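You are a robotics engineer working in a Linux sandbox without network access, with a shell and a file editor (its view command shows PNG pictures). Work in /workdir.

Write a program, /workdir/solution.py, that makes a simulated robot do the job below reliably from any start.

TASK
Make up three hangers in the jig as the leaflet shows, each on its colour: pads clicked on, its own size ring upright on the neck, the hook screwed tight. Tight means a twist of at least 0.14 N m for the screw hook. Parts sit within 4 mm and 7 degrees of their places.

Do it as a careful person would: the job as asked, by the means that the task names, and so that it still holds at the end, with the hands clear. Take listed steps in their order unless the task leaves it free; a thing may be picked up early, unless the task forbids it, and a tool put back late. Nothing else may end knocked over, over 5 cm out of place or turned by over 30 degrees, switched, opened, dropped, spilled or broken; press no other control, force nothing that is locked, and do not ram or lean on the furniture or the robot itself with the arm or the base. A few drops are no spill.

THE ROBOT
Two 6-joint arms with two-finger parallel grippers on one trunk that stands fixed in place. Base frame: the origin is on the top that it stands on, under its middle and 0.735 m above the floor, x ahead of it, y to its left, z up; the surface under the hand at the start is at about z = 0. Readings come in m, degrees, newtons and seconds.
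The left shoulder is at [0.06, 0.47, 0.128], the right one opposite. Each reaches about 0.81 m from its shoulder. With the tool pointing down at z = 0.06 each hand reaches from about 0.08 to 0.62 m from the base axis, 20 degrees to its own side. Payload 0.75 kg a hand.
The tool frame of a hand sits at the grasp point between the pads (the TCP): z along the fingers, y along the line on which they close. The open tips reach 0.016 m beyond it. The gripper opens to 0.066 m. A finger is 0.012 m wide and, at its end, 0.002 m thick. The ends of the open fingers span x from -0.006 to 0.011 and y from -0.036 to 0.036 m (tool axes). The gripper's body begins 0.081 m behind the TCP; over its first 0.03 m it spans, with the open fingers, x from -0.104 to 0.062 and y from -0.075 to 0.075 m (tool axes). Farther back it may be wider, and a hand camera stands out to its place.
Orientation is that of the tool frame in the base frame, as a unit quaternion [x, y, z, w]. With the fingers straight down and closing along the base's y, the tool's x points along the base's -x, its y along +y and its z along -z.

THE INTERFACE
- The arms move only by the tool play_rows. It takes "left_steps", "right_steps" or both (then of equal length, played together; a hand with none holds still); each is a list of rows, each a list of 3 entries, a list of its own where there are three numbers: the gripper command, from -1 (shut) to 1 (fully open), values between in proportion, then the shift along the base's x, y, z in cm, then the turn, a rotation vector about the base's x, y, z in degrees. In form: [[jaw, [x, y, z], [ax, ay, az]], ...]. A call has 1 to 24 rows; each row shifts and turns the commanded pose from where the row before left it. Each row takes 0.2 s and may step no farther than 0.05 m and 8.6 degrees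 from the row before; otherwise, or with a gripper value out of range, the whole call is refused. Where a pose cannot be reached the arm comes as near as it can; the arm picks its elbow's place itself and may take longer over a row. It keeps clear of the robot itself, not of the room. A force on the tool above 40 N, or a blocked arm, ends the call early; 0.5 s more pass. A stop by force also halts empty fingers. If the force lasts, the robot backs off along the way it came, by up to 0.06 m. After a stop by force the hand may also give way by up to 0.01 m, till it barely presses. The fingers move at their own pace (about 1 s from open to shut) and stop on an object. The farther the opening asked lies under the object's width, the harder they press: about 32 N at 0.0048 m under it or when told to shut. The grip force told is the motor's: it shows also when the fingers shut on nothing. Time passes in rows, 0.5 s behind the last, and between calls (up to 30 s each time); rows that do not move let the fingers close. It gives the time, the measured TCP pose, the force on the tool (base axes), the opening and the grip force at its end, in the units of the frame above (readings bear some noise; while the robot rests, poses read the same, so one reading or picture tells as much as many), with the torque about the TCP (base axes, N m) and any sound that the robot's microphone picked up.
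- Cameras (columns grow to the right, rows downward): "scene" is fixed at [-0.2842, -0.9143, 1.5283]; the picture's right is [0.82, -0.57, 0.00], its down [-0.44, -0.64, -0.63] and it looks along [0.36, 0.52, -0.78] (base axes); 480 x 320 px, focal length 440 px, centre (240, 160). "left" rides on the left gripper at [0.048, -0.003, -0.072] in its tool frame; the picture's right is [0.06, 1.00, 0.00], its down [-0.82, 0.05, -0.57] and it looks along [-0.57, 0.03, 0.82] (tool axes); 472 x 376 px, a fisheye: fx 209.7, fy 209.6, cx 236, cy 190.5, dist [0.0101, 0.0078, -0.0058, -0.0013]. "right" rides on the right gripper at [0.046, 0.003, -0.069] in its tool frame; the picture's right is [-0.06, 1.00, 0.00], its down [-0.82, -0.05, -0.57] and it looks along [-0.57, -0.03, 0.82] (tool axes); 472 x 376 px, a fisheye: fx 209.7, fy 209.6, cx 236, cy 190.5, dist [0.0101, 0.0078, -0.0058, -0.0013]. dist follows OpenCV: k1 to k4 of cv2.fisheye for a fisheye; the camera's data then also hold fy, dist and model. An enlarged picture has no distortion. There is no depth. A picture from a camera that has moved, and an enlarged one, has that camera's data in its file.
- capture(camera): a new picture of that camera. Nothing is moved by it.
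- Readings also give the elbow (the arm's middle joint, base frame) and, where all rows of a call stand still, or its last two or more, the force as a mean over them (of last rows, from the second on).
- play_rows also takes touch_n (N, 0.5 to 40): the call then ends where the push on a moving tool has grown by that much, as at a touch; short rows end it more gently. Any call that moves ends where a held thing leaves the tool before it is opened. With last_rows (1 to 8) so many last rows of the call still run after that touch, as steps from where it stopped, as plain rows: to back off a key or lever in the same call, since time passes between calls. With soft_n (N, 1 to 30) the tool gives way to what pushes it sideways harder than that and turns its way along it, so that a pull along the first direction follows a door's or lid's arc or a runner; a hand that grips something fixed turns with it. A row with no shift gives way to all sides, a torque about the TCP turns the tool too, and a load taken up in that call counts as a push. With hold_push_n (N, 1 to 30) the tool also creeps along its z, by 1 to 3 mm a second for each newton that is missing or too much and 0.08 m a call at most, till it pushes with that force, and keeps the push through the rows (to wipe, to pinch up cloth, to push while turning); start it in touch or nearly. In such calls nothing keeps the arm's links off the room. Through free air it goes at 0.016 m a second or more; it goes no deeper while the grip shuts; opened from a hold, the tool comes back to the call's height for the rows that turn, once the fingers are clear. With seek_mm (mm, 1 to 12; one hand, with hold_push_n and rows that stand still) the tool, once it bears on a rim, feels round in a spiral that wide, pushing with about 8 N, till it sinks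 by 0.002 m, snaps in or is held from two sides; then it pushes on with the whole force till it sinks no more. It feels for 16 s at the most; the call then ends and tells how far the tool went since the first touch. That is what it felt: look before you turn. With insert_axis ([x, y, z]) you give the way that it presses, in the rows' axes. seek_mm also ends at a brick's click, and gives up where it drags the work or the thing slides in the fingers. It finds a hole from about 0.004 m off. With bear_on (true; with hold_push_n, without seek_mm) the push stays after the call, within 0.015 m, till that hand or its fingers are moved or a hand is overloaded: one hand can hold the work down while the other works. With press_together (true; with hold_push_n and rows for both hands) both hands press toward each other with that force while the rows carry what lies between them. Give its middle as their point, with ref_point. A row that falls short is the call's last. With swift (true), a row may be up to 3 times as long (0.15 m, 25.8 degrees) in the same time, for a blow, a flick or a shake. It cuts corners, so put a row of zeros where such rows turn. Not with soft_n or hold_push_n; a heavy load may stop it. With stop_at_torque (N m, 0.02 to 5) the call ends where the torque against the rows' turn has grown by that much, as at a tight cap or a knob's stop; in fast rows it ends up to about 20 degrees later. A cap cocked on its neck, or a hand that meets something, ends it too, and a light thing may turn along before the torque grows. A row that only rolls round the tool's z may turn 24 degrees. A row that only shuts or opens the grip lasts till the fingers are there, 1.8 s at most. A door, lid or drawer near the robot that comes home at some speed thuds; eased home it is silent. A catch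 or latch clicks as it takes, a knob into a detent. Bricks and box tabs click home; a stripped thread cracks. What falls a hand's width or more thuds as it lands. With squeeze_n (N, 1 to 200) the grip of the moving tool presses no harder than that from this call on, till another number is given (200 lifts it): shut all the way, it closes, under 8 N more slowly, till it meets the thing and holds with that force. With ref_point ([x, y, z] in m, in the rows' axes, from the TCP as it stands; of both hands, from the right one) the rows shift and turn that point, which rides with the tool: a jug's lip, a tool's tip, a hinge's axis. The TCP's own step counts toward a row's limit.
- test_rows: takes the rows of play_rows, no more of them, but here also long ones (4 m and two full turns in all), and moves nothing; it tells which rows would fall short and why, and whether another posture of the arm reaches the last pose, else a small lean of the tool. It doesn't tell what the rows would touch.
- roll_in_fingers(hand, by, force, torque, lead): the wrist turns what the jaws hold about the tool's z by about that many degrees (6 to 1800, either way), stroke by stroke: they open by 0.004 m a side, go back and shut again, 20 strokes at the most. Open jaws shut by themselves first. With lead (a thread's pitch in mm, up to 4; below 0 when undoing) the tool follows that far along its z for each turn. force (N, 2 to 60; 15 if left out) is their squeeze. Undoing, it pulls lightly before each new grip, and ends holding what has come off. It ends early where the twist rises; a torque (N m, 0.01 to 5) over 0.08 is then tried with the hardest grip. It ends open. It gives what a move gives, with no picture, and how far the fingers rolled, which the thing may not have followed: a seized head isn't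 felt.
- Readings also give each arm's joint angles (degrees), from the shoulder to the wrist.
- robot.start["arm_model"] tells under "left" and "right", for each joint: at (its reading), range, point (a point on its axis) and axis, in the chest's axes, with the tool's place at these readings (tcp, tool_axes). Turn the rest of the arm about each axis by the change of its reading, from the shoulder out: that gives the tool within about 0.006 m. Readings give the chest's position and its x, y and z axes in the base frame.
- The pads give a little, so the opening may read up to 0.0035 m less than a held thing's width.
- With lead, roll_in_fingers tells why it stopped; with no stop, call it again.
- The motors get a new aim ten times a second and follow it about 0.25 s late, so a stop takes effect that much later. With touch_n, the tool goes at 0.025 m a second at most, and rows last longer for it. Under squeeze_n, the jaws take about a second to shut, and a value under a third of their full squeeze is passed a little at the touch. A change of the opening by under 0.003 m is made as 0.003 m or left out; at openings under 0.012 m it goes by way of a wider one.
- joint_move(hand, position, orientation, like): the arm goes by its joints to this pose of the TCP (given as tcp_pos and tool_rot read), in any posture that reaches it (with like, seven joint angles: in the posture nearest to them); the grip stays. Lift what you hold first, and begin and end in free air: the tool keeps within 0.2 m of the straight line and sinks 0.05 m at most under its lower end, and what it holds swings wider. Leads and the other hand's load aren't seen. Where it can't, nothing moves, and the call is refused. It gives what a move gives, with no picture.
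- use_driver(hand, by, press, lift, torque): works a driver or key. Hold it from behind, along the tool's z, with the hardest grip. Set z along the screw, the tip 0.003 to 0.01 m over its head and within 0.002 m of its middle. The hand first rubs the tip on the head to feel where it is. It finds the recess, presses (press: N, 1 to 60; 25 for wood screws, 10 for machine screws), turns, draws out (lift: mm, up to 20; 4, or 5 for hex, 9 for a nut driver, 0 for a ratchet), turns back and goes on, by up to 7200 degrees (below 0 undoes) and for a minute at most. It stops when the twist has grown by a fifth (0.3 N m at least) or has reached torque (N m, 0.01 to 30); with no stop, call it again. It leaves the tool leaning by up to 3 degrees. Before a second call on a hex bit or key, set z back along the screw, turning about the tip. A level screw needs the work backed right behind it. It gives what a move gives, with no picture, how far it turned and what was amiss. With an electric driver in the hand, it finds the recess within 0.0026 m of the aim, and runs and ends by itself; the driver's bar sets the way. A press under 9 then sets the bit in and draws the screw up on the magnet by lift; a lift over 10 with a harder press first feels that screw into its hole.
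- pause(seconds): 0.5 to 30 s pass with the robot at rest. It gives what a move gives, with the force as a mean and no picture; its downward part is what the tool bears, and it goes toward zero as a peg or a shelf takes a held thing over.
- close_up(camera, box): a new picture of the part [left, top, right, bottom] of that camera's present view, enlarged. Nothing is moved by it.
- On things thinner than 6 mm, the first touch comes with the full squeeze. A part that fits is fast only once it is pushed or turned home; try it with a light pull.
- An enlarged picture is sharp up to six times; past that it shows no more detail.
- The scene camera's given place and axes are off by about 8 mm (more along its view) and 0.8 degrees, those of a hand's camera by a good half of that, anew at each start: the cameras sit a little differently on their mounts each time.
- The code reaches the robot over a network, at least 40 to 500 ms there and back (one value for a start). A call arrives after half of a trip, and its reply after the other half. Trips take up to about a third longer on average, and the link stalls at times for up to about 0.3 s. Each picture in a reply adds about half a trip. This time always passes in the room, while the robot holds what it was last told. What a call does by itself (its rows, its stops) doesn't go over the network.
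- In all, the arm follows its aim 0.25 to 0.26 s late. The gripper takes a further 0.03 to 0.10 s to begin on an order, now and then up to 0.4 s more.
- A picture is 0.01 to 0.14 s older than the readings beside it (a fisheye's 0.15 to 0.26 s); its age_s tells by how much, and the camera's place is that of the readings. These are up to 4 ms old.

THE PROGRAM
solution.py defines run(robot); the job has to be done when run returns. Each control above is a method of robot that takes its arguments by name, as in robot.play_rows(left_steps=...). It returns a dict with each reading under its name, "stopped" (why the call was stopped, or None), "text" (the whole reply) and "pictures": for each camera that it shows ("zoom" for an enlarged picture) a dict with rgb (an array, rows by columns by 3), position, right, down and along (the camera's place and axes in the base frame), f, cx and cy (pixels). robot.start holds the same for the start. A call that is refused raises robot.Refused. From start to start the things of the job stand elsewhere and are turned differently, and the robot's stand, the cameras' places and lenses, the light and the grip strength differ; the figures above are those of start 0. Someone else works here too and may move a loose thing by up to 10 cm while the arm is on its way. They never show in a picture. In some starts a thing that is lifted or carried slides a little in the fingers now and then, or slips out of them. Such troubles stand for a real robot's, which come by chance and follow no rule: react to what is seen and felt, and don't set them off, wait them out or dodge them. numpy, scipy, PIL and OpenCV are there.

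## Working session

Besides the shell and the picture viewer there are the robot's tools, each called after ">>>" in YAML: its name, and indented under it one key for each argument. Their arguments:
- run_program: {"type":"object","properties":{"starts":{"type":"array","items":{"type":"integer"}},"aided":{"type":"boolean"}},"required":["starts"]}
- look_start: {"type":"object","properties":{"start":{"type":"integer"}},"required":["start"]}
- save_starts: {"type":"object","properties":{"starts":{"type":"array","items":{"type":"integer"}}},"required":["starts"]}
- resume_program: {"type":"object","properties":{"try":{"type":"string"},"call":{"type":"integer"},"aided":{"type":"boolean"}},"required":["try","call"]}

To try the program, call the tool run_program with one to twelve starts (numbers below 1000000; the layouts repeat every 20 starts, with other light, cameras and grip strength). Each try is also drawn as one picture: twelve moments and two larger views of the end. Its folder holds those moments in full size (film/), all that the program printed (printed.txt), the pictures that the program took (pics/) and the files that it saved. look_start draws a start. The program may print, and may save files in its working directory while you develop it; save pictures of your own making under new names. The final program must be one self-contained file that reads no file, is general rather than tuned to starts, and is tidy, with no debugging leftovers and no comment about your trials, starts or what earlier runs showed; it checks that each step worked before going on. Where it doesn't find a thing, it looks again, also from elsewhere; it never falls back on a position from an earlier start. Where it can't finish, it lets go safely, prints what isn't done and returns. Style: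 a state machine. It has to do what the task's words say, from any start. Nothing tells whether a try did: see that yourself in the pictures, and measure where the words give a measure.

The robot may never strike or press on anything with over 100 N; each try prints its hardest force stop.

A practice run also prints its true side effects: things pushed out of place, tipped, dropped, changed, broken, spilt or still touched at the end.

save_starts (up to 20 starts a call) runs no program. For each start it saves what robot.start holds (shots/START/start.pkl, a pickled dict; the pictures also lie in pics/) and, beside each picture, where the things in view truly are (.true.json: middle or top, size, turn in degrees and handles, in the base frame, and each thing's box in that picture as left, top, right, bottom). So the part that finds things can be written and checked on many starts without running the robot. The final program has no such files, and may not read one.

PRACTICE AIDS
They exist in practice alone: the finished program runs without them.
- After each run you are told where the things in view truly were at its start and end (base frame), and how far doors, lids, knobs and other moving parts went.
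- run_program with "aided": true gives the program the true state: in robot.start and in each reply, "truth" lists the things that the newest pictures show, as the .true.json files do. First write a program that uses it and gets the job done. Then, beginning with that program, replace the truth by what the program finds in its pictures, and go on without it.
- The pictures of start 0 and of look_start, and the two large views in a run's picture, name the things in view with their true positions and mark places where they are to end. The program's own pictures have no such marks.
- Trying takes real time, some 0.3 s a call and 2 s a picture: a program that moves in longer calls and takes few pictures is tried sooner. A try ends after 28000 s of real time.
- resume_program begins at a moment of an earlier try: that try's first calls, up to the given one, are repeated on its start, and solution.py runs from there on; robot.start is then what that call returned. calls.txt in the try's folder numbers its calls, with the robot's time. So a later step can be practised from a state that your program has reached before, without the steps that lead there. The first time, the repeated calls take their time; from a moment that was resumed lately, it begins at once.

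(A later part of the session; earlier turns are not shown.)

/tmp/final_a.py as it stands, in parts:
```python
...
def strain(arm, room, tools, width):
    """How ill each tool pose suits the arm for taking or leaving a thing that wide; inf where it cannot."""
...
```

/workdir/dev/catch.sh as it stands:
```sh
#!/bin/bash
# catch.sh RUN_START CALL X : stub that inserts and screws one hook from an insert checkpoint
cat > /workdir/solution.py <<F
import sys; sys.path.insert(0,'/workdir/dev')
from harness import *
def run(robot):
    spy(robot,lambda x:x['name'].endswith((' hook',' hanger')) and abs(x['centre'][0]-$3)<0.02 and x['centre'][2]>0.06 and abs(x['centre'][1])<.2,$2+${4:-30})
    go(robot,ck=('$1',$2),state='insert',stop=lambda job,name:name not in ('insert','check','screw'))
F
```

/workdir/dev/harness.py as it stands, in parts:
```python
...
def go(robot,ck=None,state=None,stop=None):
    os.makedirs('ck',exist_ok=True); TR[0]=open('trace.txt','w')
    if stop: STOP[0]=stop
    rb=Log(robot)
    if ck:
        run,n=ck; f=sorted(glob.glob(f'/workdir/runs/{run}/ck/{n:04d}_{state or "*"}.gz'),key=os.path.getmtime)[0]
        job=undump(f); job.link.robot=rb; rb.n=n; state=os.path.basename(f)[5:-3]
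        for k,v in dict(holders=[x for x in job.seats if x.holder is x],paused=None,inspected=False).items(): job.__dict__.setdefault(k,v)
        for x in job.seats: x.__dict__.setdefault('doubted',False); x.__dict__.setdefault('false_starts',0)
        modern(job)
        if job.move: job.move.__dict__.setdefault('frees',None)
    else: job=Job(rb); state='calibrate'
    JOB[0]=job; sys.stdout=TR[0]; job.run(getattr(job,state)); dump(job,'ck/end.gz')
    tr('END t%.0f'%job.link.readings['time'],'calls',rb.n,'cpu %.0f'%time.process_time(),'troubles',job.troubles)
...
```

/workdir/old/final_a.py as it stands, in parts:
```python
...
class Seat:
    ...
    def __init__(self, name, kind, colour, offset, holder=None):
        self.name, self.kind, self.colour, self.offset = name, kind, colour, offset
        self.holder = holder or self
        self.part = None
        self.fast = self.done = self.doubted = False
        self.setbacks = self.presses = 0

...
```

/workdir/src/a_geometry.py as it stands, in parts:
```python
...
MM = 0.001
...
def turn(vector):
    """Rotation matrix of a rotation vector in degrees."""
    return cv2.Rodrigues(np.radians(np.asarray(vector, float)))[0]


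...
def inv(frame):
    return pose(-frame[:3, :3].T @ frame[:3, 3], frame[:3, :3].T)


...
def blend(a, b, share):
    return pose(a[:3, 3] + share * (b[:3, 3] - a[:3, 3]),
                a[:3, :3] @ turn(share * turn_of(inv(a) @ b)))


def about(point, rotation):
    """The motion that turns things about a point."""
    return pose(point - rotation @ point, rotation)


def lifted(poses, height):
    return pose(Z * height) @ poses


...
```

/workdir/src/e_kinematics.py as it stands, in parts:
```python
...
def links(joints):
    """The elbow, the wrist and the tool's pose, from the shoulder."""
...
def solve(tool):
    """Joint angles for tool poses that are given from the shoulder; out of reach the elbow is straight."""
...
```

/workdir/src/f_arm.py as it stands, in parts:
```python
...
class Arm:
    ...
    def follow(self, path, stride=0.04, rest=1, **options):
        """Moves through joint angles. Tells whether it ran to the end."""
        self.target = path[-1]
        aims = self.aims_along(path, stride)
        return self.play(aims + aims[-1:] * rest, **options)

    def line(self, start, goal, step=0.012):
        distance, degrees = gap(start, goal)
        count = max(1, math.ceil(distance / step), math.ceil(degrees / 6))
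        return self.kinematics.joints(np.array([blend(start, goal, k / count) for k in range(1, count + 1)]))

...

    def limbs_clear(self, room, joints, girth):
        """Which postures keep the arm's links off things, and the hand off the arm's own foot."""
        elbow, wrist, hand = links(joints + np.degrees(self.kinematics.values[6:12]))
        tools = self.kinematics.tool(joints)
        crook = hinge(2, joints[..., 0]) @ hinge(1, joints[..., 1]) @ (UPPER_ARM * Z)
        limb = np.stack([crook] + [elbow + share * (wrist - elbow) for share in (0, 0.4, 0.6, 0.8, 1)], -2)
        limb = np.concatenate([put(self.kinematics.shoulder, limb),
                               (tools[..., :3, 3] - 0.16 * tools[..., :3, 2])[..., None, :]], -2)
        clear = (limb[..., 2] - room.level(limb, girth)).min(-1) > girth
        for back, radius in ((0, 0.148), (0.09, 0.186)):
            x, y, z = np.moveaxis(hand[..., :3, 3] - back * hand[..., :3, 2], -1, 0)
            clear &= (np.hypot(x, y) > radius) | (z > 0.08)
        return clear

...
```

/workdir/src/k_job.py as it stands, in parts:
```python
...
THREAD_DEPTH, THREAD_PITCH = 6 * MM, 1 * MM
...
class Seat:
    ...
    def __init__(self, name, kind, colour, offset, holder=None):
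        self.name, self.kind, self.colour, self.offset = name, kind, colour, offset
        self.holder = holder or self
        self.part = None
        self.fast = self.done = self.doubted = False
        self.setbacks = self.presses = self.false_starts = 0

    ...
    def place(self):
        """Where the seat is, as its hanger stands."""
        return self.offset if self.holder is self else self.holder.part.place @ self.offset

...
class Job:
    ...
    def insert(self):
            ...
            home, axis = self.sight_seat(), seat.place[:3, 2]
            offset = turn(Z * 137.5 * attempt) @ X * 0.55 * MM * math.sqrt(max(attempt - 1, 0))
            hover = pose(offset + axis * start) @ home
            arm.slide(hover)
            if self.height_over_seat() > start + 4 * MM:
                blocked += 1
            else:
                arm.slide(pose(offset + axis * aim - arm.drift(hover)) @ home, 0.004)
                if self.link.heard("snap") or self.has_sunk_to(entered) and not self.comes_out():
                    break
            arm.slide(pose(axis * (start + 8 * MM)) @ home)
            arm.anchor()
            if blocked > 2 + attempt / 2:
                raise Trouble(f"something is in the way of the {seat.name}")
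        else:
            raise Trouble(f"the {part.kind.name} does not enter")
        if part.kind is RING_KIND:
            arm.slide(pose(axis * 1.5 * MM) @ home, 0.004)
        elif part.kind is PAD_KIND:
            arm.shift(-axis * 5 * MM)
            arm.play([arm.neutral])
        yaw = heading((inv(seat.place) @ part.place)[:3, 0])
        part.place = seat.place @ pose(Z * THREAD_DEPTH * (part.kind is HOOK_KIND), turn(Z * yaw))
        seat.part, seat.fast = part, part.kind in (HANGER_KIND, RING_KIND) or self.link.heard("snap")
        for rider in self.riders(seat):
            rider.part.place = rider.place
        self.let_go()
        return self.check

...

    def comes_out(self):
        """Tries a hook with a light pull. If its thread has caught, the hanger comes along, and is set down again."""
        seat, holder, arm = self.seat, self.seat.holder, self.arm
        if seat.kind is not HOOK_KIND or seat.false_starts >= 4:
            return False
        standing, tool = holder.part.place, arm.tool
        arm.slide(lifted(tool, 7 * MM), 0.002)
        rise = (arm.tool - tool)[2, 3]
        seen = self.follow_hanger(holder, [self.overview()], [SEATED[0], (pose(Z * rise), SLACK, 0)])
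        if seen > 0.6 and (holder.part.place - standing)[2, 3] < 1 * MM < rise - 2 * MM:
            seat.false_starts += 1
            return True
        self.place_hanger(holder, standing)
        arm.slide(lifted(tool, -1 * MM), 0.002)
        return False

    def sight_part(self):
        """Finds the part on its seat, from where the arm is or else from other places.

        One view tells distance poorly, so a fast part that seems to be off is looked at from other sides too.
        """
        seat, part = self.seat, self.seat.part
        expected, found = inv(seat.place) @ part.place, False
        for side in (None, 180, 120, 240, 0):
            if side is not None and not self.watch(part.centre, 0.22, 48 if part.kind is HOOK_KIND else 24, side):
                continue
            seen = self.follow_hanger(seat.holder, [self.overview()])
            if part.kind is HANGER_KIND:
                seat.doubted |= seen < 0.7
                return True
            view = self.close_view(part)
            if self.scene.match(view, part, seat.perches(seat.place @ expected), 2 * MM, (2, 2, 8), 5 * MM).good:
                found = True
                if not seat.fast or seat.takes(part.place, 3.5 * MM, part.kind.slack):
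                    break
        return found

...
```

```bash
cd /workdir && cat runs/068_start75/out.txt
```

```text
start [0.2855, -0.0165, 0.1295] [-0.3, 2.1, 6.0] [-0.07, 0.03, -0.09] 0.0181 [('yellow hanger', [0.288, -0.009, 0.075], -90.0, 0), ('screw hook', [0.289, -0.009, 0.156], 90.0, 0)] 
back [0.2876, -0.0171, 0.1294] [-0.5, 3.7, 7.4] [-0.14, 0.0, -0.28] 0.0181 [('yellow hanger', [0.289, -0.009, 0.075], -90.0, 1), ('screw hook', [0.291, -0.009, 0.156], 92.0, 1)] 
back [0.2876, -0.0177, 0.1293] [0.2, 4.5, 7.8] [-0.1, -0.05, -0.31] 0.0183 [('yellow hanger', [0.289, -0.009, 0.075], -90.0, 1), ('screw hook', [0.29, -0.009, 0.156], 92.0, 1)] 
back [0.2872, -0.0182, 0.1292] [0.4, 3.7, 6.0] [0.07, -0.06, -0.21] 0.0183 [('yellow hanger', [0.289, -0.009, 0.075], -90.0, 1), ('screw hook', [0.29, -0.009, 0.156], 92.0, 1)] 
back [0.2881, -0.0191, 0.1291] [0.7, 4.1, 7.4] [-0.13, -0.14, -0.35] 0.0181 [('yellow hanger', [0.289, -0.009, 0.075], -90.0, 1), ('screw hook', [0.291, -0.009, 0.156], 92.0, 1)] 
back [0.2885, -0.0196, 0.129] [0.0, 4.6, 8.0] [-0.09, -0.05, -0.31] 0.0183 [('yellow hanger', [0.29, -0.009, 0.075], -90.0, 1), ('screw hook', [0.291, -0.009, 0.156], 92.0, 1)] 
```

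>>> resume_program:
  try: "048_start75"
  call: 833
  aided: true

```text
start 75: the program ran to its end; ended at 1303 s after 12 calls; force stops 0; side effects: hanger yellow ring is still touched; hanger yellow hook is still touched; picture: runs/069_start75/film.png
truly, at the start (base frame, m): yellow hanger middle [0.37, 0.267, 0.055], turned 0.0 degrees; yellow size ring middle [0.544, -0.257, 0.014], turned -134.0 degrees; red hanger middle [0.37, 0.329, 0.055], turned 0.0 degrees; red size ring middle [0.511, -0.064, 0.019], turned -35.0 degrees; blue hanger middle [0.316, 0.175, 0.055], turned -6.0 degrees; blue size ring middle [0.356, -0.457, 0.008], turned -109.0 degrees; screw hook middle [0.254, -0.324, 0.018], turned -75.0 degrees; shoulder pad middle [0.255, -0.22, 0.022], turned -90.0 degrees; shoulder pad middle [0.211, -0.104, 0.022], turned 104.0 degrees; screw hook middle [0.485, -0.293, 0.056], turned -55.0 degrees; shoulder pad middle [0.195, -0.282, 0.017], turned -123.0 degrees; shoulder pad middle [0.45, -0.374, 0.022], turned 89.0 degrees; screw hook middle [0.323, -0.21, 0.018], turned 146.0 degrees; shoulder pad middle [0.25, -0.417, 0.022], turned 76.0 degrees; shoulder pad middle [0.365, -0.366, 0.022], turned -15.0 degrees; hanger jig middle [0.37, -0.01, 0.027], turned -90.0 degrees
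truly, at the end (base frame, m): yellow hanger middle [0.29, -0.009, 0.075], turned -90.0 degrees; yellow size ring middle [0.292, -0.008, 0.111], turned -103.0 degrees; red hanger middle [0.369, -0.009, 0.075], turned 90.0 degrees; red size ring middle [0.368, -0.009, 0.111], turned -49.0 degrees; blue hanger middle [0.449, -0.01, 0.075], turned -90.0 degrees; blue size ring middle [0.448, -0.009, 0.111], turned 39.0 degrees; screw hook middle [0.294, -0.009, 0.156], turned 92.0 degrees; shoulder pad middle [0.29, 0.105, 0.059], turned 90.0 degrees; shoulder pad middle [0.449, 0.104, 0.059], turned 90.0 degrees; screw hook middle [0.449, -0.01, 0.15], turned -89.0 degrees; shoulder pad middle [0.368, -0.123, 0.059], turned -90.0 degrees; shoulder pad middle [0.289, -0.123, 0.059], turned 90.0 degrees; screw hook middle [0.369, -0.009, 0.15], turned 89.0 degrees; shoulder pad middle [0.448, -0.124, 0.059], turned -90.0 degrees; shoulder pad middle [0.37, 0.105, 0.059], turned -90.0 degrees; hanger jig middle [0.369, -0.01, 0.027], turned -90.0 degrees
```

```bash
cd /workdir && cat runs/069_start75/out.txt
```

```text
start [0.2882, -0.0166, 0.1297] [-0.8, -0.6, 5.1] [-0.12, 0.08, -0.16] 0.0181 [('yellow hanger', [0.29, -0.009, 0.075], -90.0, 1), ('screw hook', [0.292, -0.009, 0.156], 89.0, 1)] 
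back [0.2909, -0.0171, 0.1293] [0.9, 2.8, 7.9] [-0.15, -0.03, -0.29] 0.0181 [('yellow hanger', [0.291, -0.009, 0.075], -90.0, 3), ('screw hook', [0.295, -0.009, 0.156], 92.0, 3)] 
back [0.2912, -0.0177, 0.1293] [0.7, 3.2, 7.4] [-0.11, -0.04, -0.33] 0.0183 [('yellow hanger', [0.291, -0.009, 0.075], -90.0, 3), ('screw hook', [0.295, -0.009, 0.156], 92.0, 3)] 
back [0.2922, -0.0181, 0.1293] [1.0, 4.8, 7.8] [-0.04, -0.01, -0.31] 0.0183 [('yellow hanger', [0.291, -0.009, 0.075], -90.0, 3), ('screw hook', [0.295, -0.009, 0.156], 92.0, 3)] 
back [0.2905, -0.0186, 0.1291] [0.3, 3.7, 8.0] [-0.08, -0.05, -0.35] 0.0181 [('yellow hanger', [0.29, -0.009, 0.075], -90.0, 2), ('screw hook', [0.293, -0.009, 0.156], 92.0, 2)] 
back [0.2915, -0.0191, 0.129] [0.3, 4.6, 7.6] [-0.08, -0.04, -0.29] 0.0183 [('yellow hanger', [0.291, -0.009, 0.075], -90.0, 2), ('screw hook', [0.294, -0.009, 0.156], 92.0, 2)] 
```

```bash
cd /workdir && cat > dev/probe.sh <<'G'
cat > /workdir/solution.py <<E
import numpy as np
from scipy.spatial.transform import Rotation as R
def run(robot):
    f=open('out.txt','w')
    side='right' if robot.start['right_grip_width']<0.03 else 'left'
    def show(t,r):
        th=robot.capture(camera='scene').get('truth',[]); th=th['things'] if isinstance(th,dict) else th
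        print(t,r[side+'_tcp_pos'],r[side+'_ft_force'],r[side+'_wrist_torque'],r[side+'_grip_width'],[(x['name'],x['centre'],x['yaw'],x['tilt']) for x in th if x['name'] in('screw hook','yellow hanger') and abs(x['centre'][0]-.29)<.02 and x['centre'][2]>.06],r['text'][-80:] if 'heard' in r['text'] else '',file=f,flush=True)
    jaw=2*0.0129/0.066-1
    z=[jaw,[0,0,0],[0,0,0]]
    play=lambda rows,**k:robot.play_rows(**{side+'_steps':rows},**k)
    r=play([z]); show('start',r)
    for k in range($1):
        tip=R.from_quat(r[side+'_tool_rot']).apply([0.0035,0,0.011])
        r=play([[jaw,[0,0,0],[0,0,-4]],z],ref_point=tip.tolist()); show('in',r)
    for k in range(2): show('up',play([[jaw,[0,0,.3],[0,0,0]]]*4+[z]))
E
G
bash dev/probe.sh 2
```

```text
(no output)
```

>>> resume_program:
  try: "048_start75"
  call: 833
  aided: true

```text
start 75: the program ran to its end; ended at 1302 s after 10 calls; force stops 0; side effects: hanger yellow ring is still touched; hanger yellow hook is still touched; picture: runs/070_start75/film.png
truly, at the start (base frame, m): yellow hanger middle [0.37, 0.267, 0.055], turned 0.0 degrees; yellow size ring middle [0.544, -0.257, 0.014], turned -134.0 degrees; red hanger middle [0.37, 0.329, 0.055], turned 0.0 degrees; red size ring middle [0.511, -0.064, 0.019], turned -35.0 degrees; blue hanger middle [0.316, 0.175, 0.055], turned -6.0 degrees; blue size ring middle [0.356, -0.457, 0.008], turned -109.0 degrees; screw hook middle [0.254, -0.324, 0.018], turned -75.0 degrees; shoulder pad middle [0.255, -0.22, 0.022], turned -90.0 degrees; shoulder pad middle [0.211, -0.104, 0.022], turned 104.0 degrees; screw hook middle [0.485, -0.293, 0.056], turned -55.0 degrees; shoulder pad middle [0.195, -0.282, 0.017], turned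 -123.0 degrees; shoulder pad middle [0.45, -0.374, 0.022], turned 89.0 degrees; screw hook middle [0.323, -0.21, 0.018], turned 146.0 degrees; shoulder pad middle [0.25, -0.417, 0.022], turned 76.0 degrees; shoulder pad middle [0.365, -0.366, 0.022], turned -15.0 degrees; hanger jig middle [0.37, -0.01, 0.027], turned -90.0 degrees
truly, at the end (base frame, m): yellow hanger middle [0.289, -0.01, 0.084], turned -90.0 degrees; yellow size ring middle [0.29, -0.009, 0.119], turned -103.0 degrees; red hanger middle [0.369, -0.009, 0.075], turned 90.0 degrees; red size ring middle [0.368, -0.009, 0.111], turned -49.0 degrees; blue hanger middle [0.449, -0.01, 0.075], turned -90.0 degrees; blue size ring middle [0.448, -0.009, 0.111], turned 39.0 degrees; screw hook middle [0.291, -0.009, 0.165], turned 81.0 degrees; shoulder pad middle [0.29, 0.103, 0.066], turned 90.0 degrees; shoulder pad middle [0.449, 0.104, 0.059], turned 90.0 degrees; screw hook middle [0.449, -0.01, 0.15], turned -89.0 degrees; shoulder pad middle [0.368, -0.123, 0.059], turned -90.0 degrees; shoulder pad middle [0.288, -0.125, 0.069], turned 89.0 degrees; screw hook middle [0.369, -0.009, 0.15], turned 89.0 degrees; shoulder pad middle [0.448, -0.124, 0.059], turned -90.0 degrees; shoulder pad middle [0.37, 0.105, 0.059], turned -90.0 degrees; hanger jig middle [0.369, -0.01, 0.027], turned -90.0 degrees
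```

```bash
cd /workdir && cat runs/070_start75/out.txt; bash dev/probe.sh 5
```

```text
start [0.2882, -0.0166, 0.1297] [-0.8, -0.6, 5.1] [-0.12, 0.08, -0.16] 0.0181 [('yellow hanger', [0.29, -0.009, 0.075], -90.0, 1), ('screw hook', [0.292, -0.009, 0.156], 89.0, 1)] 
in [0.2876, -0.0161, 0.1297] [-1.4, -6.8, 5.0] [0.12, -0.03, 0.15] 0.0181 [('yellow hanger', [0.29, -0.009, 0.075], -90.0, 1), ('screw hook', [0.291, -0.009, 0.156], 86.0, 1)] 
in [0.2876, -0.0155, 0.13] [-0.3, -6.1, 5.2] [0.06, -0.11, 0.16] 0.0181 [('yellow hanger', [0.29, -0.009, 0.075], -90.0, 1), ('screw hook', [0.292, -0.009, 0.156], 82.0, 1)] 
up [0.2868, -0.0165, 0.1312] [-1.1, -6.0, -2.2] [0.14, -0.06, 0.15] 0.0181 [('yellow hanger', [0.289, -0.01, 0.077], -90.0, 1), ('screw hook', [0.291, -0.01, 0.158], 81.0, 1)] 
up [0.2866, -0.0162, 0.1385] [0.0, -4.1, -2.8] [0.08, -0.07, 0.13] 0.0181 [('yellow hanger', [0.289, -0.01, 0.084], -90.0, 1), ('screw hook', [0.291, -0.009, 0.165], 81.0, 1)] 
```

>>> resume_program:
  try: "048_start75"
  call: 833
  aided: true

```text
start 75: the program ran to its end; ended at 1306 s after 16 calls; force stops 0; side effects: hanger yellow ring is still touched; hanger yellow hook is still touched; picture: runs/071_start75/film.png
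truly, at the start (base frame, m): yellow hanger middle [0.37, 0.267, 0.055], turned 0.0 degrees; yellow size ring middle [0.544, -0.257, 0.014], turned -134.0 degrees; red hanger middle [0.37, 0.329, 0.055], turned 0.0 degrees; red size ring middle [0.511, -0.064, 0.019], turned -35.0 degrees; blue hanger middle [0.316, 0.175, 0.055], turned -6.0 degrees; blue size ring middle [0.356, -0.457, 0.008], turned -109.0 degrees; screw hook middle [0.254, -0.324, 0.018], turned -75.0 degrees; shoulder pad middle [0.255, -0.22, 0.022], turned -90.0 degrees; shoulder pad middle [0.211, -0.104, 0.022], turned 104.0 degrees; screw hook middle [0.485, -0.293, 0.056], turned -55.0 degrees; shoulder pad middle [0.195, -0.282, 0.017], turned -123.0 degrees; shoulder pad middle [0.45, -0.374, 0.022], turned 89.0 degrees; screw hook middle [0.323, -0.21, 0.018], turned 146.0 degrees; shoulder pad middle [0.25, -0.417, 0.022], turned 76.0 degrees; shoulder pad middle [0.365, -0.366, 0.022], turned -15.0 degrees; hanger jig middle [0.37, -0.01, 0.027], turned -90.0 degrees
truly, at the end (base frame, m): yellow hanger middle [0.289, -0.009, 0.086], turned -90.0 degrees; yellow size ring middle [0.29, -0.008, 0.121], turned -103.0 degrees; red hanger middle [0.369, -0.009, 0.075], turned 89.0 degrees; red size ring middle [0.368, -0.009, 0.111], turned -49.0 degrees; blue hanger middle [0.449, -0.01, 0.075], turned -90.0 degrees; blue size ring middle [0.448, -0.009, 0.111], turned 39.0 degrees; screw hook middle [0.292, -0.008, 0.166], turned 69.0 degrees; shoulder pad middle [0.29, 0.105, 0.068], turned 90.0 degrees; shoulder pad middle [0.449, 0.104, 0.059], turned 90.0 degrees; screw hook middle [0.449, -0.01, 0.15], turned -89.0 degrees; shoulder pad middle [0.368, -0.123, 0.059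], turned -91.0 degrees; shoulder pad middle [0.288, -0.123, 0.07], turned 89.0 degrees; screw hook middle [0.369, -0.009, 0.15], turned 89.0 degrees; shoulder pad middle [0.448, -0.124, 0.059], turned -90.0 degrees; shoulder pad middle [0.37, 0.105, 0.059], turned -90.0 degrees; hanger jig middle [0.369, -0.01, 0.027], turned -90.0 degrees
```

```bash
cd /workdir && cat runs/071_start75/out.txt
```

```text
start [0.2882, -0.0166, 0.1297] [-0.8, -0.6, 5.1] [-0.12, 0.08, -0.16] 0.0181 [('yellow hanger', [0.29, -0.009, 0.075], -90.0, 1), ('screw hook', [0.292, -0.009, 0.156], 89.0, 1)] 
in [0.2877, -0.0162, 0.1297] [-1.1, -6.3, 4.6] [0.1, -0.07, 0.16] 0.0181 [('yellow hanger', [0.29, -0.009, 0.075], -90.0, 1), ('screw hook', [0.291, -0.009, 0.156], 86.0, 1)] 
in [0.2877, -0.0154, 0.13] [-0.4, -6.2, 5.2] [0.06, -0.09, 0.15] 0.0181 [('yellow hanger', [0.29, -0.009, 0.075], -90.0, 1), ('screw hook', [0.292, -0.009, 0.156], 82.0, 1)] 
in [0.2881, -0.0148, 0.1297] [-1.5, -6.3, 4.9] [0.04, -0.08, 0.18] 0.0181 [('yellow hanger', [0.29, -0.009, 0.075], -90.0, 2), ('screw hook', [0.293, -0.009, 0.156], 78.0, 2)] 
in [0.2876, -0.0144, 0.1299] [-0.8, -6.7, 5.7] [-0.08, -0.09, 0.19] 0.0181 [('yellow hanger', [0.29, -0.009, 0.075], -90.0, 2), ('screw hook', [0.292, -0.009, 0.156], 74.0, 2)] 
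in [0.2877, -0.0134, 0.1298] [-2.3, -8.7, 4.8] [-0.07, 0.0, 0.18] 0.0181 [('yellow hanger', [0.29, -0.009, 0.075], -90.0, 2), ('screw hook', [0.293, -0.009, 0.156], 70.0, 2)] 
up [0.2869, -0.0138, 0.1324] [-0.8, -8.6, -1.8] [0.11, -0.08, 0.14] 0.0181 [('yellow hanger', [0.289, -0.009, 0.077], -90.0, 2), ('screw hook', [0.292, -0.009, 0.158], 69.0, 2)] 
up [0.2869, -0.0131, 0.1404] [-0.9, -7.0, -2.8] [0.08, -0.04, 0.1] 0.0181 [('yellow hanger', [0.289, -0.009, 0.086], -90.0, 2), ('screw hook', [0.292, -0.008, 0.166], 69.0, 2)] 
```

```bash
cd /workdir/dev && python3 - <<'E'
import re
p='/workdir/src/k_job.py'; s=open(p).read()
a=s.index('    def comes_out(self):'); b=s.index('    def sight_part(self):')
s=s[:a]+'''    def start_thread(self, tool):
        """Turns a hook a little way in, since at the very start of its thread a mere touch can free it again."""
        part, arm = self.move.part, self.arm
        room = self.scene.room(part)
        for degrees in (15, 9):
            motion = about(self.seat.place[:3, 3], turn(Z * -degrees))
            if np.isfinite(strain(arm, room, motion @ tool, self.move.width)):
                arm.swivel(motion)
                part.place = arm.tool @ self.held
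                return

'''+s[b:]
s=s.replace(' and not self.comes_out():',':').replace('self.setbacks = self.presses = self.false_starts = 0','self.setbacks = self.presses = 0')
s=s.replace('''            arm.play([arm.neutral])
        yaw =''','''            arm.play([arm.neutral])
        elif part.kind is HOOK_KIND:
            self.start_thread(lifted(home, THREAD_DEPTH + 3 * MM))
        yaw =''')
open(p,'w').write(s)
p='/workdir/src/f_arm.py'; s=open(p).read()
s=s.replace('''    def limbs_clear(self''','''    def swivel(self, motion):
        """Turns the aim by a small motion of the world, so that the tool goes on pressing as it does."""
        told = links(self.aim)[2]
        goal = told @ inv(self.tool) @ motion @ self.tool
        return self.play([solve(blend(told, goal, share)) for share in (0.2, 0.4, 0.6, 0.8, 1, 1)])

    def limbs_clear(self''',1)
open(p,'w').write(s)
E
cd /workdir; grep -n "^def solve" -A32 src/e_kinematics.py; grep -n "^def about" -A5 src/a_geometry.py; grep -n "^def blend" -A6 src/a_geometry.py; sed -i "s/; x.__dict__.setdefault('false_starts',0)//" dev/harness.py; dev/catch.sh 048_start75 828 0.29 16
```

```text
41:def solve(tool):
42-    """Joint angles for tool poses that are given from the shoulder; out of reach the elbow is straight."""
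43-    wrist = tool[..., :3, 3] - WRIST * tool[..., :3, 2]
44-    upper, crook = norm(UPPER_ARM), math.atan2(UPPER_ARM[0], UPPER_ARM[2])
45-    bend = np.arccos(np.clip(((wrist ** 2).sum(-1) - upper ** 2 - FOREARM ** 2) / (2 * upper * FOREARM), -1, 1))
46-    waist = np.degrees(np.arctan2(wrist[..., 1], wrist[..., 0]))
47-    lift = np.degrees(np.arctan2(np.hypot(wrist[..., 0], wrist[..., 1]), wrist[..., 2]) - crook
48-                      - np.arctan2(FOREARM * np.sin(bend), upper + FOREARM * np.cos(bend)))
49-    elbow = np.degrees(bend + crook)
50-    rest = np.swapaxes(hinge(2, waist) @ hinge(1, lift + elbow), -1, -2) @ tool[..., :3, :3]
51-    return np.stack([waist, lift, elbow, np.degrees(np.arctan2(rest[..., 1, 2], rest[..., 0, 2])),
52-                     np.degrees(np.arccos(np.clip(rest[..., 2, 2], -1, 1))),
53-                     np.degrees(np.arctan2(rest[..., 2, 1], -rest[..., 2, 0]))], -1)
54-
55-
56-def leeway(joints):
57-    """How many degrees the joints keep from the ends of their working range."""
58-    return np.minimum(joints - JOINT_LOW, JOINT_HIGH - joints).min(-1)
59-
60-
61-def pointing(yaw=0.0, lean=0.0):
62-    """The tool pointing down, then leant towards where its camera looks, which is along yaw."""
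63-    return turn(Z * yaw) @ turn(Y * -lean) @ DOWNWARD
64-
65-
66-def differences(a, b):
67-    """Poses b as small shifts and turns (radians) in the axes of poses a."""
68-    back = np.swapaxes(a[..., :3, :3], -1, -2)
69-    shift = (back @ (b[..., :3, 3] - a[..., :3, 3])[..., None])[..., 0]
70-    return np.concatenate([shift, Rotation.from_matrix(back @ b[..., :3, :3]).as_rotvec()], -1)
71-
72-
73-class Kinematics:
88:def about(point, rotation):
89-    """The motion that turns things about a point."""
90-    return pose(point - rotation @ point, rotation)
91-
92-
93-def lifted(poses, height):
83:def blend(a, b, share):
84-    return pose(a[:3, 3] + share * (b[:3, 3] - a[:3, 3]),
85-                a[:3, :3] @ turn(share * turn_of(inv(a) @ b)))
86-
87-
88-def about(point, rotation):
89-    """The motion that turns things about a point."""
```

>>> resume_program:
  try: "048_start75"
  call: 828
  aided: true

```text
start 75: the program ran to its end; ended at 1549 s after 118 calls; force stops 0; side effects: none; picture: runs/072_start75/film.png
truly, at the start (base frame, m): yellow hanger middle [0.37, 0.267, 0.055], turned 0.0 degrees; yellow size ring middle [0.544, -0.257, 0.014], turned -134.0 degrees; red hanger middle [0.37, 0.329, 0.055], turned 0.0 degrees; red size ring middle [0.511, -0.064, 0.019], turned -35.0 degrees; blue hanger middle [0.316, 0.175, 0.055], turned -6.0 degrees; blue size ring middle [0.356, -0.457, 0.008], turned -109.0 degrees; screw hook middle [0.254, -0.324, 0.018], turned -75.0 degrees; shoulder pad middle [0.255, -0.22, 0.022], turned -90.0 degrees; shoulder pad middle [0.211, -0.104, 0.022], turned 104.0 degrees; screw hook middle [0.485, -0.293, 0.056], turned -55.0 degrees; shoulder pad middle [0.195, -0.282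, 0.017], turned -123.0 degrees; shoulder pad middle [0.45, -0.374, 0.022], turned 89.0 degrees; screw hook middle [0.323, -0.21, 0.018], turned 146.0 degrees; shoulder pad middle [0.25, -0.417, 0.022], turned 76.0 degrees; shoulder pad middle [0.365, -0.366, 0.022], turned -15.0 degrees; hanger jig middle [0.37, -0.01, 0.027], turned -90.0 degrees
truly, at the end (base frame, m): yellow hanger middle [0.289, -0.009, 0.075], turned -91.0 degrees; yellow size ring middle [0.288, -0.008, 0.111], turned -103.0 degrees; red hanger middle [0.369, -0.009, 0.075], turned 89.0 degrees; red size ring middle [0.369, -0.009, 0.111], turned -44.0 degrees; blue hanger middle [0.449, -0.009, 0.075], turned -90.0 degrees; blue size ring middle [0.448, -0.009, 0.111], turned 39.0 degrees; screw hook middle [0.289, -0.009, 0.15], turned 89.0 degrees; shoulder pad middle [0.29, 0.105, 0.059], turned 90.0 degrees; shoulder pad middle [0.449, 0.105, 0.059], turned 90.0 degrees; screw hook middle [0.449, -0.009, 0.15], turned -89.0 degrees; shoulder pad middle [0.368, -0.123, 0.059], turned -91.0 degrees; shoulder pad middle [0.288, -0.123, 0.059], turned 89.0 degrees; screw hook middle [0.369, -0.009, 0.15], turned 93.0 degrees; shoulder pad middle [0.448, -0.123, 0.059], turned -90.0 degrees; shoulder pad middle [0.37, 0.105, 0.059], turned -90.0 degrees; hanger jig middle [0.369, -0.01, 0.027], turned -90.0 degrees
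```

```bash
cd /workdir && head -28 runs/072_start75/trace.txt | cut -c1-200; dev/catch.sh 054_start98 613 0.45 20
```

```text
828 t1291 insert
    v1 hook ok 0.55/232 at [-80.2   0.4 177.2] tilt 0 moved 0.2/2
    v2 hook ok 0.53/232 at [-80.2   0.4 177.3] tilt 0 moved 0.3/2
    v3 follow 0.92 [-79.8   0.9  31. ] lean 0.4
      spy 831 [-87.9   0.4 150.6] q6 -87 [-1.2, -5.5, -0.9] [0.11, 0.03, 0.08] w18.1 yellow hanger [289.  -9.  75.] y-90.0 t0 | screw hook [290.  -9. 175.] y90.0 t1
      spy 832 [-85.1   0.  131.7] q6 -84 [-1.1, -0.1, 4.7] [-0.17, 0.08, -0.17] w18.1 yellow hanger [290.  -9.  75.] y-90.0 t2 | screw hook [293.  -9. 156.] y89.0 t2
    peck [ 2.3 -0.8  6. ] [-1.1, -0.1, 4.7] 0.0181
    v4 hook ok 0.47/235 at [-75.9   0.3 149.3] tilt 2 moved 0.3/1
    v5 hook ok 0.44/234 at [-75.9   0.3 149.4] tilt 1 moved 0.3/1
    peck [ 2.5 -0.5  6.1] [-1.1, -0.1, 4.7] 0.0181
      spy 834 [-85.6   2.1 131.2] q6 -77 [-1.2, -7.5, 5.9] [0.01, -0.11, 0.2] w18.1 yellow hanger [290.  -9.  75.] y-90.0 t2 | screw hook [292.  -9. 156.] y75.0 t2
      spy 835 [-85.5   2.2 131.3] q6 -77 [0.0, 0.5, -0.1] [-0.09, -0.01, -0.03] w30.0 yellow hanger [288.  -9.  75.] y-90.0 t0 | screw hook [288.  -9. 156.] y75.0 t0
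      spy 836 [-111.8    7.4  154.8] q6 -78 [0.6, 1.2, -3.4] [0.13, -0.02, 0.08] w30.0 yellow hanger [289.  -9.  75.] y-90.0 t0 | screw hook [289.  -9. 156.] y75.0 t0
836 t1304 check
    v6 follow 0.80 [-79.8   0.2  31. ] lean 0.1
    v7 hook ok 0.61/289 at [-80.5   0.5 149. ] tilt 0 moved 0.5/1
838 t1304 screw
      spy 840 [-80.8  -1.6 236.2] q6 -13 [-0.4, -3.6, 0.3] [-0.12, 0.0, -0.01] w25.2 yellow hanger [289.  -9.  75.] y-90.0 t0 | screw hook [289.  -9. 156.] y75.0 t0
    v8 follow 0.82 [-79.4   0.2  31. ] lean 0.1
      spy 843 [-80.1  -1.5 230.1] q6 -13 [5.5, 10.3, 3.7] [-0.13, 0.1, 0.0] w25.2 yellow hanger [289.  -9.  75.] y-90.0 t0 | screw hook [289.  -9. 156.] y75.0 t0
      spy 844 [-80.9  -1.  203.5] q6 -13 [5.1, 9.3, 3.0] [-0.11, 0.1, 0.01] w25.2 yellow hanger [289.  -9.  75.] y-90.0 t0 | screw hook [289.  -9. 156.] y75.0 t0
    twist -13>169 False 0.0048
    twist -17>168 False 0.0046
    twist -17>169 False 0.0046
    twist -17>169 False 0.0046
    twist -16>169 False 0.0046
    twist -16>169 False 0.0046
    twist -17>169 False 0.0048
```

>>> resume_program:
  try: "054_start98"
  call: 613
  aided: true

```text
start 98: the program ran to its end; ended at 984 s after 120 calls; force stops 0; side effects: none; picture: runs/073_start98/film.png
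truly, at the start (base frame, m): yellow hanger middle [0.384, 0.415, 0.051], turned 171.0 degrees; yellow size ring middle [0.377, -0.334, 0.019], turned 104.0 degrees; red hanger middle [0.37, 0.329, 0.055], turned 0.0 degrees; red size ring middle [0.378, -0.236, 0.019], turned -94.0 degrees; blue hanger middle [0.35, 0.206, 0.055], turned 168.0 degrees; blue size ring middle [0.192, -0.226, 0.012], turned -26.0 degrees; screw hook middle [0.545, -0.298, 0.012], turned -45.0 degrees; shoulder pad middle [0.209, -0.013, 0.022], turned 130.0 degrees; shoulder pad middle [0.262, -0.445, 0.017], turned 157.0 degrees; screw hook middle [0.508, -0.438, 0.01], turned 122.0 degrees; shoulder pad middle [0.306, -0.367, 0.022], turned 46.0 degrees; shoulder pad middle [0.211, -0.287, 0.022], turned -16.0 degrees; screw hook middle [0.405, -0.432, 0.013], turned -35.0 degrees; shoulder pad middle [0.263, -0.221, 0.022], turned 111.0 degrees; shoulder pad middle [0.199, -0.375, 0.02], turned 23.0 degrees; hanger jig middle [0.37, -0.01, 0.027], turned -90.0 degrees
truly, at the end (base frame, m): yellow hanger middle [0.29, -0.01, 0.075], turned 90.0 degrees; yellow size ring middle [0.291, -0.01, 0.111], turned -63.0 degrees; red hanger middle [0.37, -0.011, 0.075], turned 90.0 degrees; red size ring middle [0.37, -0.011, 0.111], turned 34.0 degrees; blue hanger middle [0.45, -0.011, 0.075], turned 90.0 degrees; blue size ring middle [0.45, -0.011, 0.111], turned 180.0 degrees; screw hook middle [0.546, -0.298, 0.012], turned -45.0 degrees; shoulder pad middle [0.451, 0.103, 0.059], turned 90.0 degrees; shoulder pad middle [0.29, -0.124, 0.059], turned -90.0 degrees; screw hook middle [0.508, -0.438, 0.01], turned 122.0 degrees; shoulder pad middle [0.45, -0.124, 0.059], turned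 -91.0 degrees; shoulder pad middle [0.291, 0.104, 0.059], turned -90.0 degrees; screw hook middle [0.45, -0.011, 0.15], turned 89.0 degrees; shoulder pad middle [0.371, 0.103, 0.059], turned -90.0 degrees; shoulder pad middle [0.37, -0.125, 0.059], turned -90.0 degrees; hanger jig middle [0.371, -0.01, 0.027], turned -90.0 degrees
```

```bash
cd /workdir && head -32 runs/073_start98/trace.txt | cut -c1-200
```

```text
613 t740 insert
    v1 hook ok 0.60/211 at [ 81.9   0.1 177.3] tilt 4 moved 0.1/4
    v2 follow 0.85 [80.1  0.8 31. ] lean 0.2
      spy 616 [ 71.1   0.9 151.9] q6 -92 [4.9, -10.0, -0.9] [0.09, 0.08, 0.13] w18.3 blue hanger [451. -10.  75.] y90.0 t0 | screw hook [451. -10. 173.] y89.0 t0
      spy 617 [ 72.1   0.2 141. ] q6 -95 [0.4, -1.6, 7.5] [0.04, 0.0, 0.17] w18.3 blue hanger [452. -10.  75.] y90.0 t2 | screw hook [451. -10. 162.] y89.0 t2
    peck [ 1.6 -1.1 12. ] [0.4, -1.6, 7.5] 0.0183
      spy 618 [ 69.3   1.5 160.6] q6 -91 [1.3, -0.9, -3.7] [-0.07, -0.06, -0.14] w18.3 blue hanger [451. -10.  75.] y90.0 t0 | screw hook [449.  -9. 181.] y89.0 t0
    v3 hook ok 0.60/211 at [ 78.1   0.9 174.1] tilt 1 moved 0.1/0
    v4 follow 0.86 [80.2  0.9 31. ] lean 0.1
      spy 622 [ 69.4   0.9 153.9] q6 -92 [-0.1, -0.9, 1.5] [0.05, 0.07, 0.15] w18.3 blue hanger [451. -10.  75.] y90.0 t0 | screw hook [449. -10. 175.] y89.0 t0
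      spy 623 [ 71.7   0.8 135.3] q6 -95 [-0.2, -1.7, 6.1] [0.18, 0.03, 0.22] w18.3 blue hanger [451. -10.  75.] y90.0 t1 | screw hook [452. -10. 156.] y89.0 t1
    peck [ 0.8 -0.5  6.2] [-0.2, -1.7, 6.1] 0.0183
    v5 hook ok 0.70/199 at [ 80.9   0.2 149.1] tilt 2 moved 0.7/2
    peck [ 0.1 -0.5  5.9] [-0.2, -1.7, 6.1] 0.0183
      spy 625 [ 75.5   3.2 135.3] q6 -92 [1.2, -3.0, 8.1] [-0.04, 0.01, 0.21] w18.3 blue hanger [453. -10.  75.] y90.0 t3 | screw hook [457. -10. 156.] y74.0 t3
      spy 626 [ 75.    2.7 135.9] q6 -92 [-1.0, 2.4, 0.3] [0.01, -0.07, -0.08] w30.1 blue hanger [453. -10.  75.] y90.0 t3 | screw hook [458. -10. 156.] y74.0 t3
      spy 627 [ 47.6  10.9 152.9] q6 -93 [4.8, -7.5, -1.2] [-0.09, -0.05, -0.13] w30.1 blue hanger [452. -10.  75.] y90.0 t2 | screw hook [454. -10. 156.] y74.0 t2
627 t755 check
    v6 follow 0.91 [80.7  0.4 31.1] lean 0.4
    v7 hook ok 0.56/256 at [ 77.4   0.4 149.5] tilt 1 moved 4.1/1
629 t755 screw
      spy 631 [ 79.2   6.  230.6] q6 -118 [-5.8, 6.2, -2.8] [-0.06, -0.12, 0.03] w25.3 blue hanger [451. -10.  75.] y90.0 t0 | screw hook [451. -10. 156.] y74.0 t0
    v8 follow 0.71 [80.4 -0.  31. ] lean 0.0
    ! 637 stopped in row 19 (left hand): the held thing left the tool; the commanded pose is now the measured one
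    twist -117>70 False 0.0053
    twist -115>72 False 0.0053
    twist -112>76 False 0.0053
    ! 659 stopped in row 3 (left hand): the held thing left the tool; the commanded pose is now the measured one
    twist -109>78 False 0.0055
    twist -106>81 False 0.0057
    twist -102>86 False 0.0059
    twist -99>89 False 0.0055
```

```bash
cd /workdir/dev && python3 - <<'E'
p='/workdir/src/k_job.py'; s=open(p).read()
a=s.index('    def start_thread(self'); b=s.index('    def sight_part(self):')
s=s[:a]+'''    def start_thread(self):
        """Turns a hook a little way in, since at the very start of its thread a mere touch can free it again."""
        part, arm = self.move.part, self.arm
        room, pressed = self.scene.room(part), lifted(arm.tool, -2.5 * MM)
        for degrees in (15, 9):
            turned = about(put(arm.tool, self.held[:3, 3]), turn(Z * -degrees)) @ pressed
            if np.isfinite(strain(arm, room, lifted(turned, 6 * MM), self.move.width)):
                arm.follow(arm.line(pressed, turned))
                part.place = arm.tool @ self.held
                return

'''+s[b:]
s=s.replace('self.start_thread(lifted(home, THREAD_DEPTH + 3 * MM))','self.start_thread()')
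open(p,'w').write(s)
p='/workdir/src/f_arm.py'; s=open(p).read()
a=s.index('    def swivel(self'); b=s.index('    def limbs_clear(self')
open(p,'w').write(s[:a]+s[b:])
E
cd /workdir; grep -n "start_thread" -B6 -A4 src/k_job.py | head -50; dev/catch.sh 054_start98 613 0.45 20
```

```text
463-        if part.kind is RING_KIND:
464-            arm.slide(pose(axis * 1.5 * MM) @ home, 0.004)
465-        elif part.kind is PAD_KIND:
466-            arm.shift(-axis * 5 * MM)
467-            arm.play([arm.neutral])
468-        elif part.kind is HOOK_KIND:
469:            self.start_thread()
470-        yaw = heading((inv(seat.place) @ part.place)[:3, 0])
471-        part.place = seat.place @ pose(Z * THREAD_DEPTH * (part.kind is HOOK_KIND), turn(Z * yaw))
472-        seat.part, seat.fast = part, part.kind in (HANGER_KIND, RING_KIND) or self.link.heard("snap")
473-        for rider in self.riders(seat):
--
484-        if self.height_over_seat() > height:
485-            return False
486-        self.look_in_hand()
487-        part = self.move.part
488-        return self.height_over_seat() < height and self.seat.takes(part.place, 2 * height, part.kind.slack + 4)
489-
490:    def start_thread(self):
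491-        """Turns a hook a little way in, since at the very start of its thread a mere touch can free it again."""
492-        part, arm = self.move.part, self.arm
493-        room, pressed = self.scene.room(part), lifted(arm.tool, -2.5 * MM)
494-        for degrees in (15, 9):
```

>>> resume_program:
  try: "054_start98"
  call: 613
  aided: true

```text
start 98: the program ran to its end; ended at 983 s after 119 calls; force stops 0; side effects: none; picture: runs/074_start98/film.png
truly, at the start (base frame, m): yellow hanger middle [0.384, 0.415, 0.051], turned 171.0 degrees; yellow size ring middle [0.377, -0.334, 0.019], turned 104.0 degrees; red hanger middle [0.37, 0.329, 0.055], turned 0.0 degrees; red size ring middle [0.378, -0.236, 0.019], turned -94.0 degrees; blue hanger middle [0.35, 0.206, 0.055], turned 168.0 degrees; blue size ring middle [0.192, -0.226, 0.012], turned -26.0 degrees; screw hook middle [0.545, -0.298, 0.012], turned -45.0 degrees; shoulder pad middle [0.209, -0.013, 0.022], turned 130.0 degrees; shoulder pad middle [0.262, -0.445, 0.017], turned 157.0 degrees; screw hook middle [0.508, -0.438, 0.01], turned 122.0 degrees; shoulder pad middle [0.306, -0.367, 0.022], turned 46.0 degrees; shoulder pad middle [0.211, -0.287, 0.022], turned -16.0 degrees; screw hook middle [0.405, -0.432, 0.013], turned -35.0 degrees; shoulder pad middle [0.263, -0.221, 0.022], turned 111.0 degrees; shoulder pad middle [0.199, -0.375, 0.02], turned 23.0 degrees; hanger jig middle [0.37, -0.01, 0.027], turned -90.0 degrees
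truly, at the end (base frame, m): yellow hanger middle [0.29, -0.01, 0.075], turned 90.0 degrees; yellow size ring middle [0.291, -0.009, 0.111], turned -63.0 degrees; red hanger middle [0.37, -0.011, 0.075], turned 90.0 degrees; red size ring middle [0.37, -0.011, 0.111], turned 34.0 degrees; blue hanger middle [0.451, -0.011, 0.075], turned 90.0 degrees; blue size ring middle [0.45, -0.011, 0.111], turned 180.0 degrees; screw hook middle [0.546, -0.298, 0.012], turned -45.0 degrees; shoulder pad middle [0.451, 0.103, 0.059], turned 90.0 degrees; shoulder pad middle [0.29, -0.124, 0.059], turned -90.0 degrees; screw hook middle [0.508, -0.438, 0.01], turned 122.0 degrees; shoulder pad middle [0.45, -0.125, 0.059], turned -91.0 degrees; shoulder pad middle [0.29, 0.104, 0.059], turned -90.0 degrees; screw hook middle [0.45, -0.011, 0.15], turned 74.0 degrees; shoulder pad middle [0.371, 0.103, 0.059], turned -90.0 degrees; shoulder pad middle [0.37, -0.125, 0.059], turned -90.0 degrees; hanger jig middle [0.371, -0.01, 0.027], turned -90.0 degrees
```

```bash
cd /workdir && d=$(ls -d runs/*_start98 | tail -1); echo $d; head -26 $d/trace.txt | cut -c1-200; dev/catch.sh 048_start84 894 0.29 20
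```

```text
runs/074_start98
613 t740 insert
    v1 hook ok 0.58/211 at [ 81.8   0.1 177.3] tilt 4 moved 0.1/4
    v2 hook ok 0.64/212 at [ 81.9   0.1 177.3] tilt 4 moved 0.2/4
    v3 follow 0.85 [80.   0.8 31. ] lean 0.1
      spy 616 [ 70.6   1.3 152.2] q6 -92 [4.8, -9.9, -0.9] [0.09, 0.08, 0.13] w18.3 blue hanger [451. -10.  75.] y90.0 t0 | screw hook [450.  -9. 173.] y89.0 t0
      spy 617 [ 71.8   0.6 141.2] q6 -95 [0.1, -0.7, 7.2] [0.05, 0.01, 0.16] w18.3 blue hanger [452. -10.  75.] y90.0 t2 | screw hook [451. -10. 162.] y89.0 t1
    peck [ 1.2 -0.7 12.1] [0.1, -0.7, 7.2] 0.0183
      spy 618 [ 69.1   1.5 161.1] q6 -91 [1.2, -0.7, -3.7] [-0.07, -0.06, -0.14] w18.3 blue hanger [451. -10.  75.] y90.0 t0 | screw hook [449.  -9. 182.] y89.0 t0
    v4 hook ok 0.59/212 at [ 78.    1.  174.6] tilt 1 moved 0.1/0
    v5 follow 0.86 [80.3  0.8 31. ] lean 0.0
      spy 622 [ 69.3   0.8 154. ] q6 -92 [-0.4, -0.3, 1.3] [0.05, 0.07, 0.15] w18.3 blue hanger [451. -10.  75.] y90.0 t0 | screw hook [449. -10. 175.] y89.0 t1
      spy 623 [ 72.    0.6 135.3] q6 -96 [0.3, -2.1, 5.2] [0.14, 0.0, 0.17] w18.3 blue hanger [451. -10.  75.] y90.0 t1 | screw hook [452. -10. 156.] y89.0 t1
    peck [ 1.1 -0.7  6.3] [0.3, -2.1, 5.2] 0.0183
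    v6 hook ok 0.62/198 at [ 81.1   0.1 149.1] tilt 2 moved 0.9/2
    peck [ 0.2 -0.6  5.9] [0.3, -2.1, 5.2] 0.0183
      spy 625 [ 73.3   3.4 135.7] q6 -93 [3.1, -6.6, 0.8] [0.01, 0.03, 0.18] w18.3 blue hanger [452. -10.  75.] y90.0 t1 | screw hook [454. -10. 156.] y74.0 t1
      spy 626 [ 72.3   3.2 135.4] q6 -93 [2.9, -5.8, -1.4] [0.09, -0.06, 0.08] w30.1 blue hanger [451. -10.  75.] y90.0 t0 | screw hook [451. -10. 156.] y74.0 t0
      spy 627 [ 44.8  11.7 152.6] q6 -93 [3.1, -7.6, -1.8] [-0.04, -0.03, -0.16] w30.1 blue hanger [451. -10.  75.] y90.0 t0 | screw hook [451. -10. 156.] y74.0 t0
627 t754 check
    v7 follow 0.89 [80.7  0.4 31. ] lean 0.1
    v8 hook ok 0.66/260 at [ 80.9   0.  148.8] tilt 1 moved 0.7/2
629 t754 screw
      spy 631 [ 78.1   5.2 231.8] q6 -120 [-6.2, 7.3, -3.3] [-0.06, -0.12, 0.0] w25.3 blue hanger [451. -10.  75.] y90.0 t0 | screw hook [451. -10. 156.] y74.0 t0
    v9 follow 0.58 [80.3  0.  31. ] lean 0.1
    ! 637 stopped in row 8 (left hand): the held thing left the tool; the commanded pose is now the measured one
    twist -120>68 False 0.0051
```

>>> resume_program:
  try: "048_start84"
  call: 894
  aided: true

```text
start 84: the program ran to its end; ended at 1742 s after 124 calls; force stops 0; side effects: none; picture: runs/075_start84/film.png
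truly, at the start (base frame, m): yellow hanger middle [0.37, 0.367, 0.055], turned 0.0 degrees; yellow size ring middle [0.187, -0.194, 0.013], turned 91.0 degrees; red hanger middle [0.328, 0.509, 0.051], turned -149.0 degrees; red size ring middle [0.548, -0.216, 0.008], turned 162.0 degrees; blue hanger middle [0.37, 0.305, 0.055], turned 0.0 degrees; blue size ring middle [0.321, -0.246, 0.019], turned 100.0 degrees; screw hook middle [0.201, -0.045, 0.012], turned 163.0 degrees; shoulder pad middle [0.447, -0.131, 0.022], turned -52.0 degrees; shoulder pad middle [0.361, -0.136, 0.022], turned -18.0 degrees; screw hook middle [0.507, -0.334, 0.014], turned -57.0 degrees; shoulder pad middle [0.393, -0.319, 0.022], turned -51.0 degrees; shoulder pad middle [0.274, -0.12, 0.022], turned -94.0 degrees; screw hook middle [0.427, -0.247, 0.018], turned 169.0 degrees; shoulder pad middle [0.241, -0.286, 0.022], turned 73.0 degrees; shoulder pad middle [0.318, -0.339, 0.017], turned 30.0 degrees; hanger jig middle [0.37, 0.09, 0.027], turned -90.0 degrees
truly, at the end (base frame, m): yellow hanger middle [0.291, 0.089, 0.075], turned -90.0 degrees; yellow size ring middle [0.291, 0.089, 0.111], turned -91.0 degrees; red hanger middle [0.371, 0.09, 0.075], turned -90.0 degrees; red size ring middle [0.371, 0.089, 0.111], turned -142.0 degrees; blue hanger middle [0.451, 0.089, 0.075], turned 90.0 degrees; blue size ring middle [0.451, 0.089, 0.111], turned 25.0 degrees; screw hook middle [0.291, 0.089, 0.15], turned 35.0 degrees; shoulder pad middle [0.371, -0.024, 0.059], turned 90.0 degrees; shoulder pad middle [0.372, 0.204, 0.059], turned 90.0 degrees; screw hook middle [0.371, 0.09, 0.15], turned 89.0 degrees; shoulder pad middle [0.291, 0.203, 0.059], turned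 -90.0 degrees; shoulder pad middle [0.452, 0.203, 0.059], turned -90.0 degrees; screw hook middle [0.451, 0.089, 0.15], turned 87.0 degrees; shoulder pad middle [0.451, -0.025, 0.059], turned -90.0 degrees; shoulder pad middle [0.291, -0.025, 0.059], turned -90.0 degrees; hanger jig middle [0.371, 0.09, 0.027], turned -90.0 degrees
```

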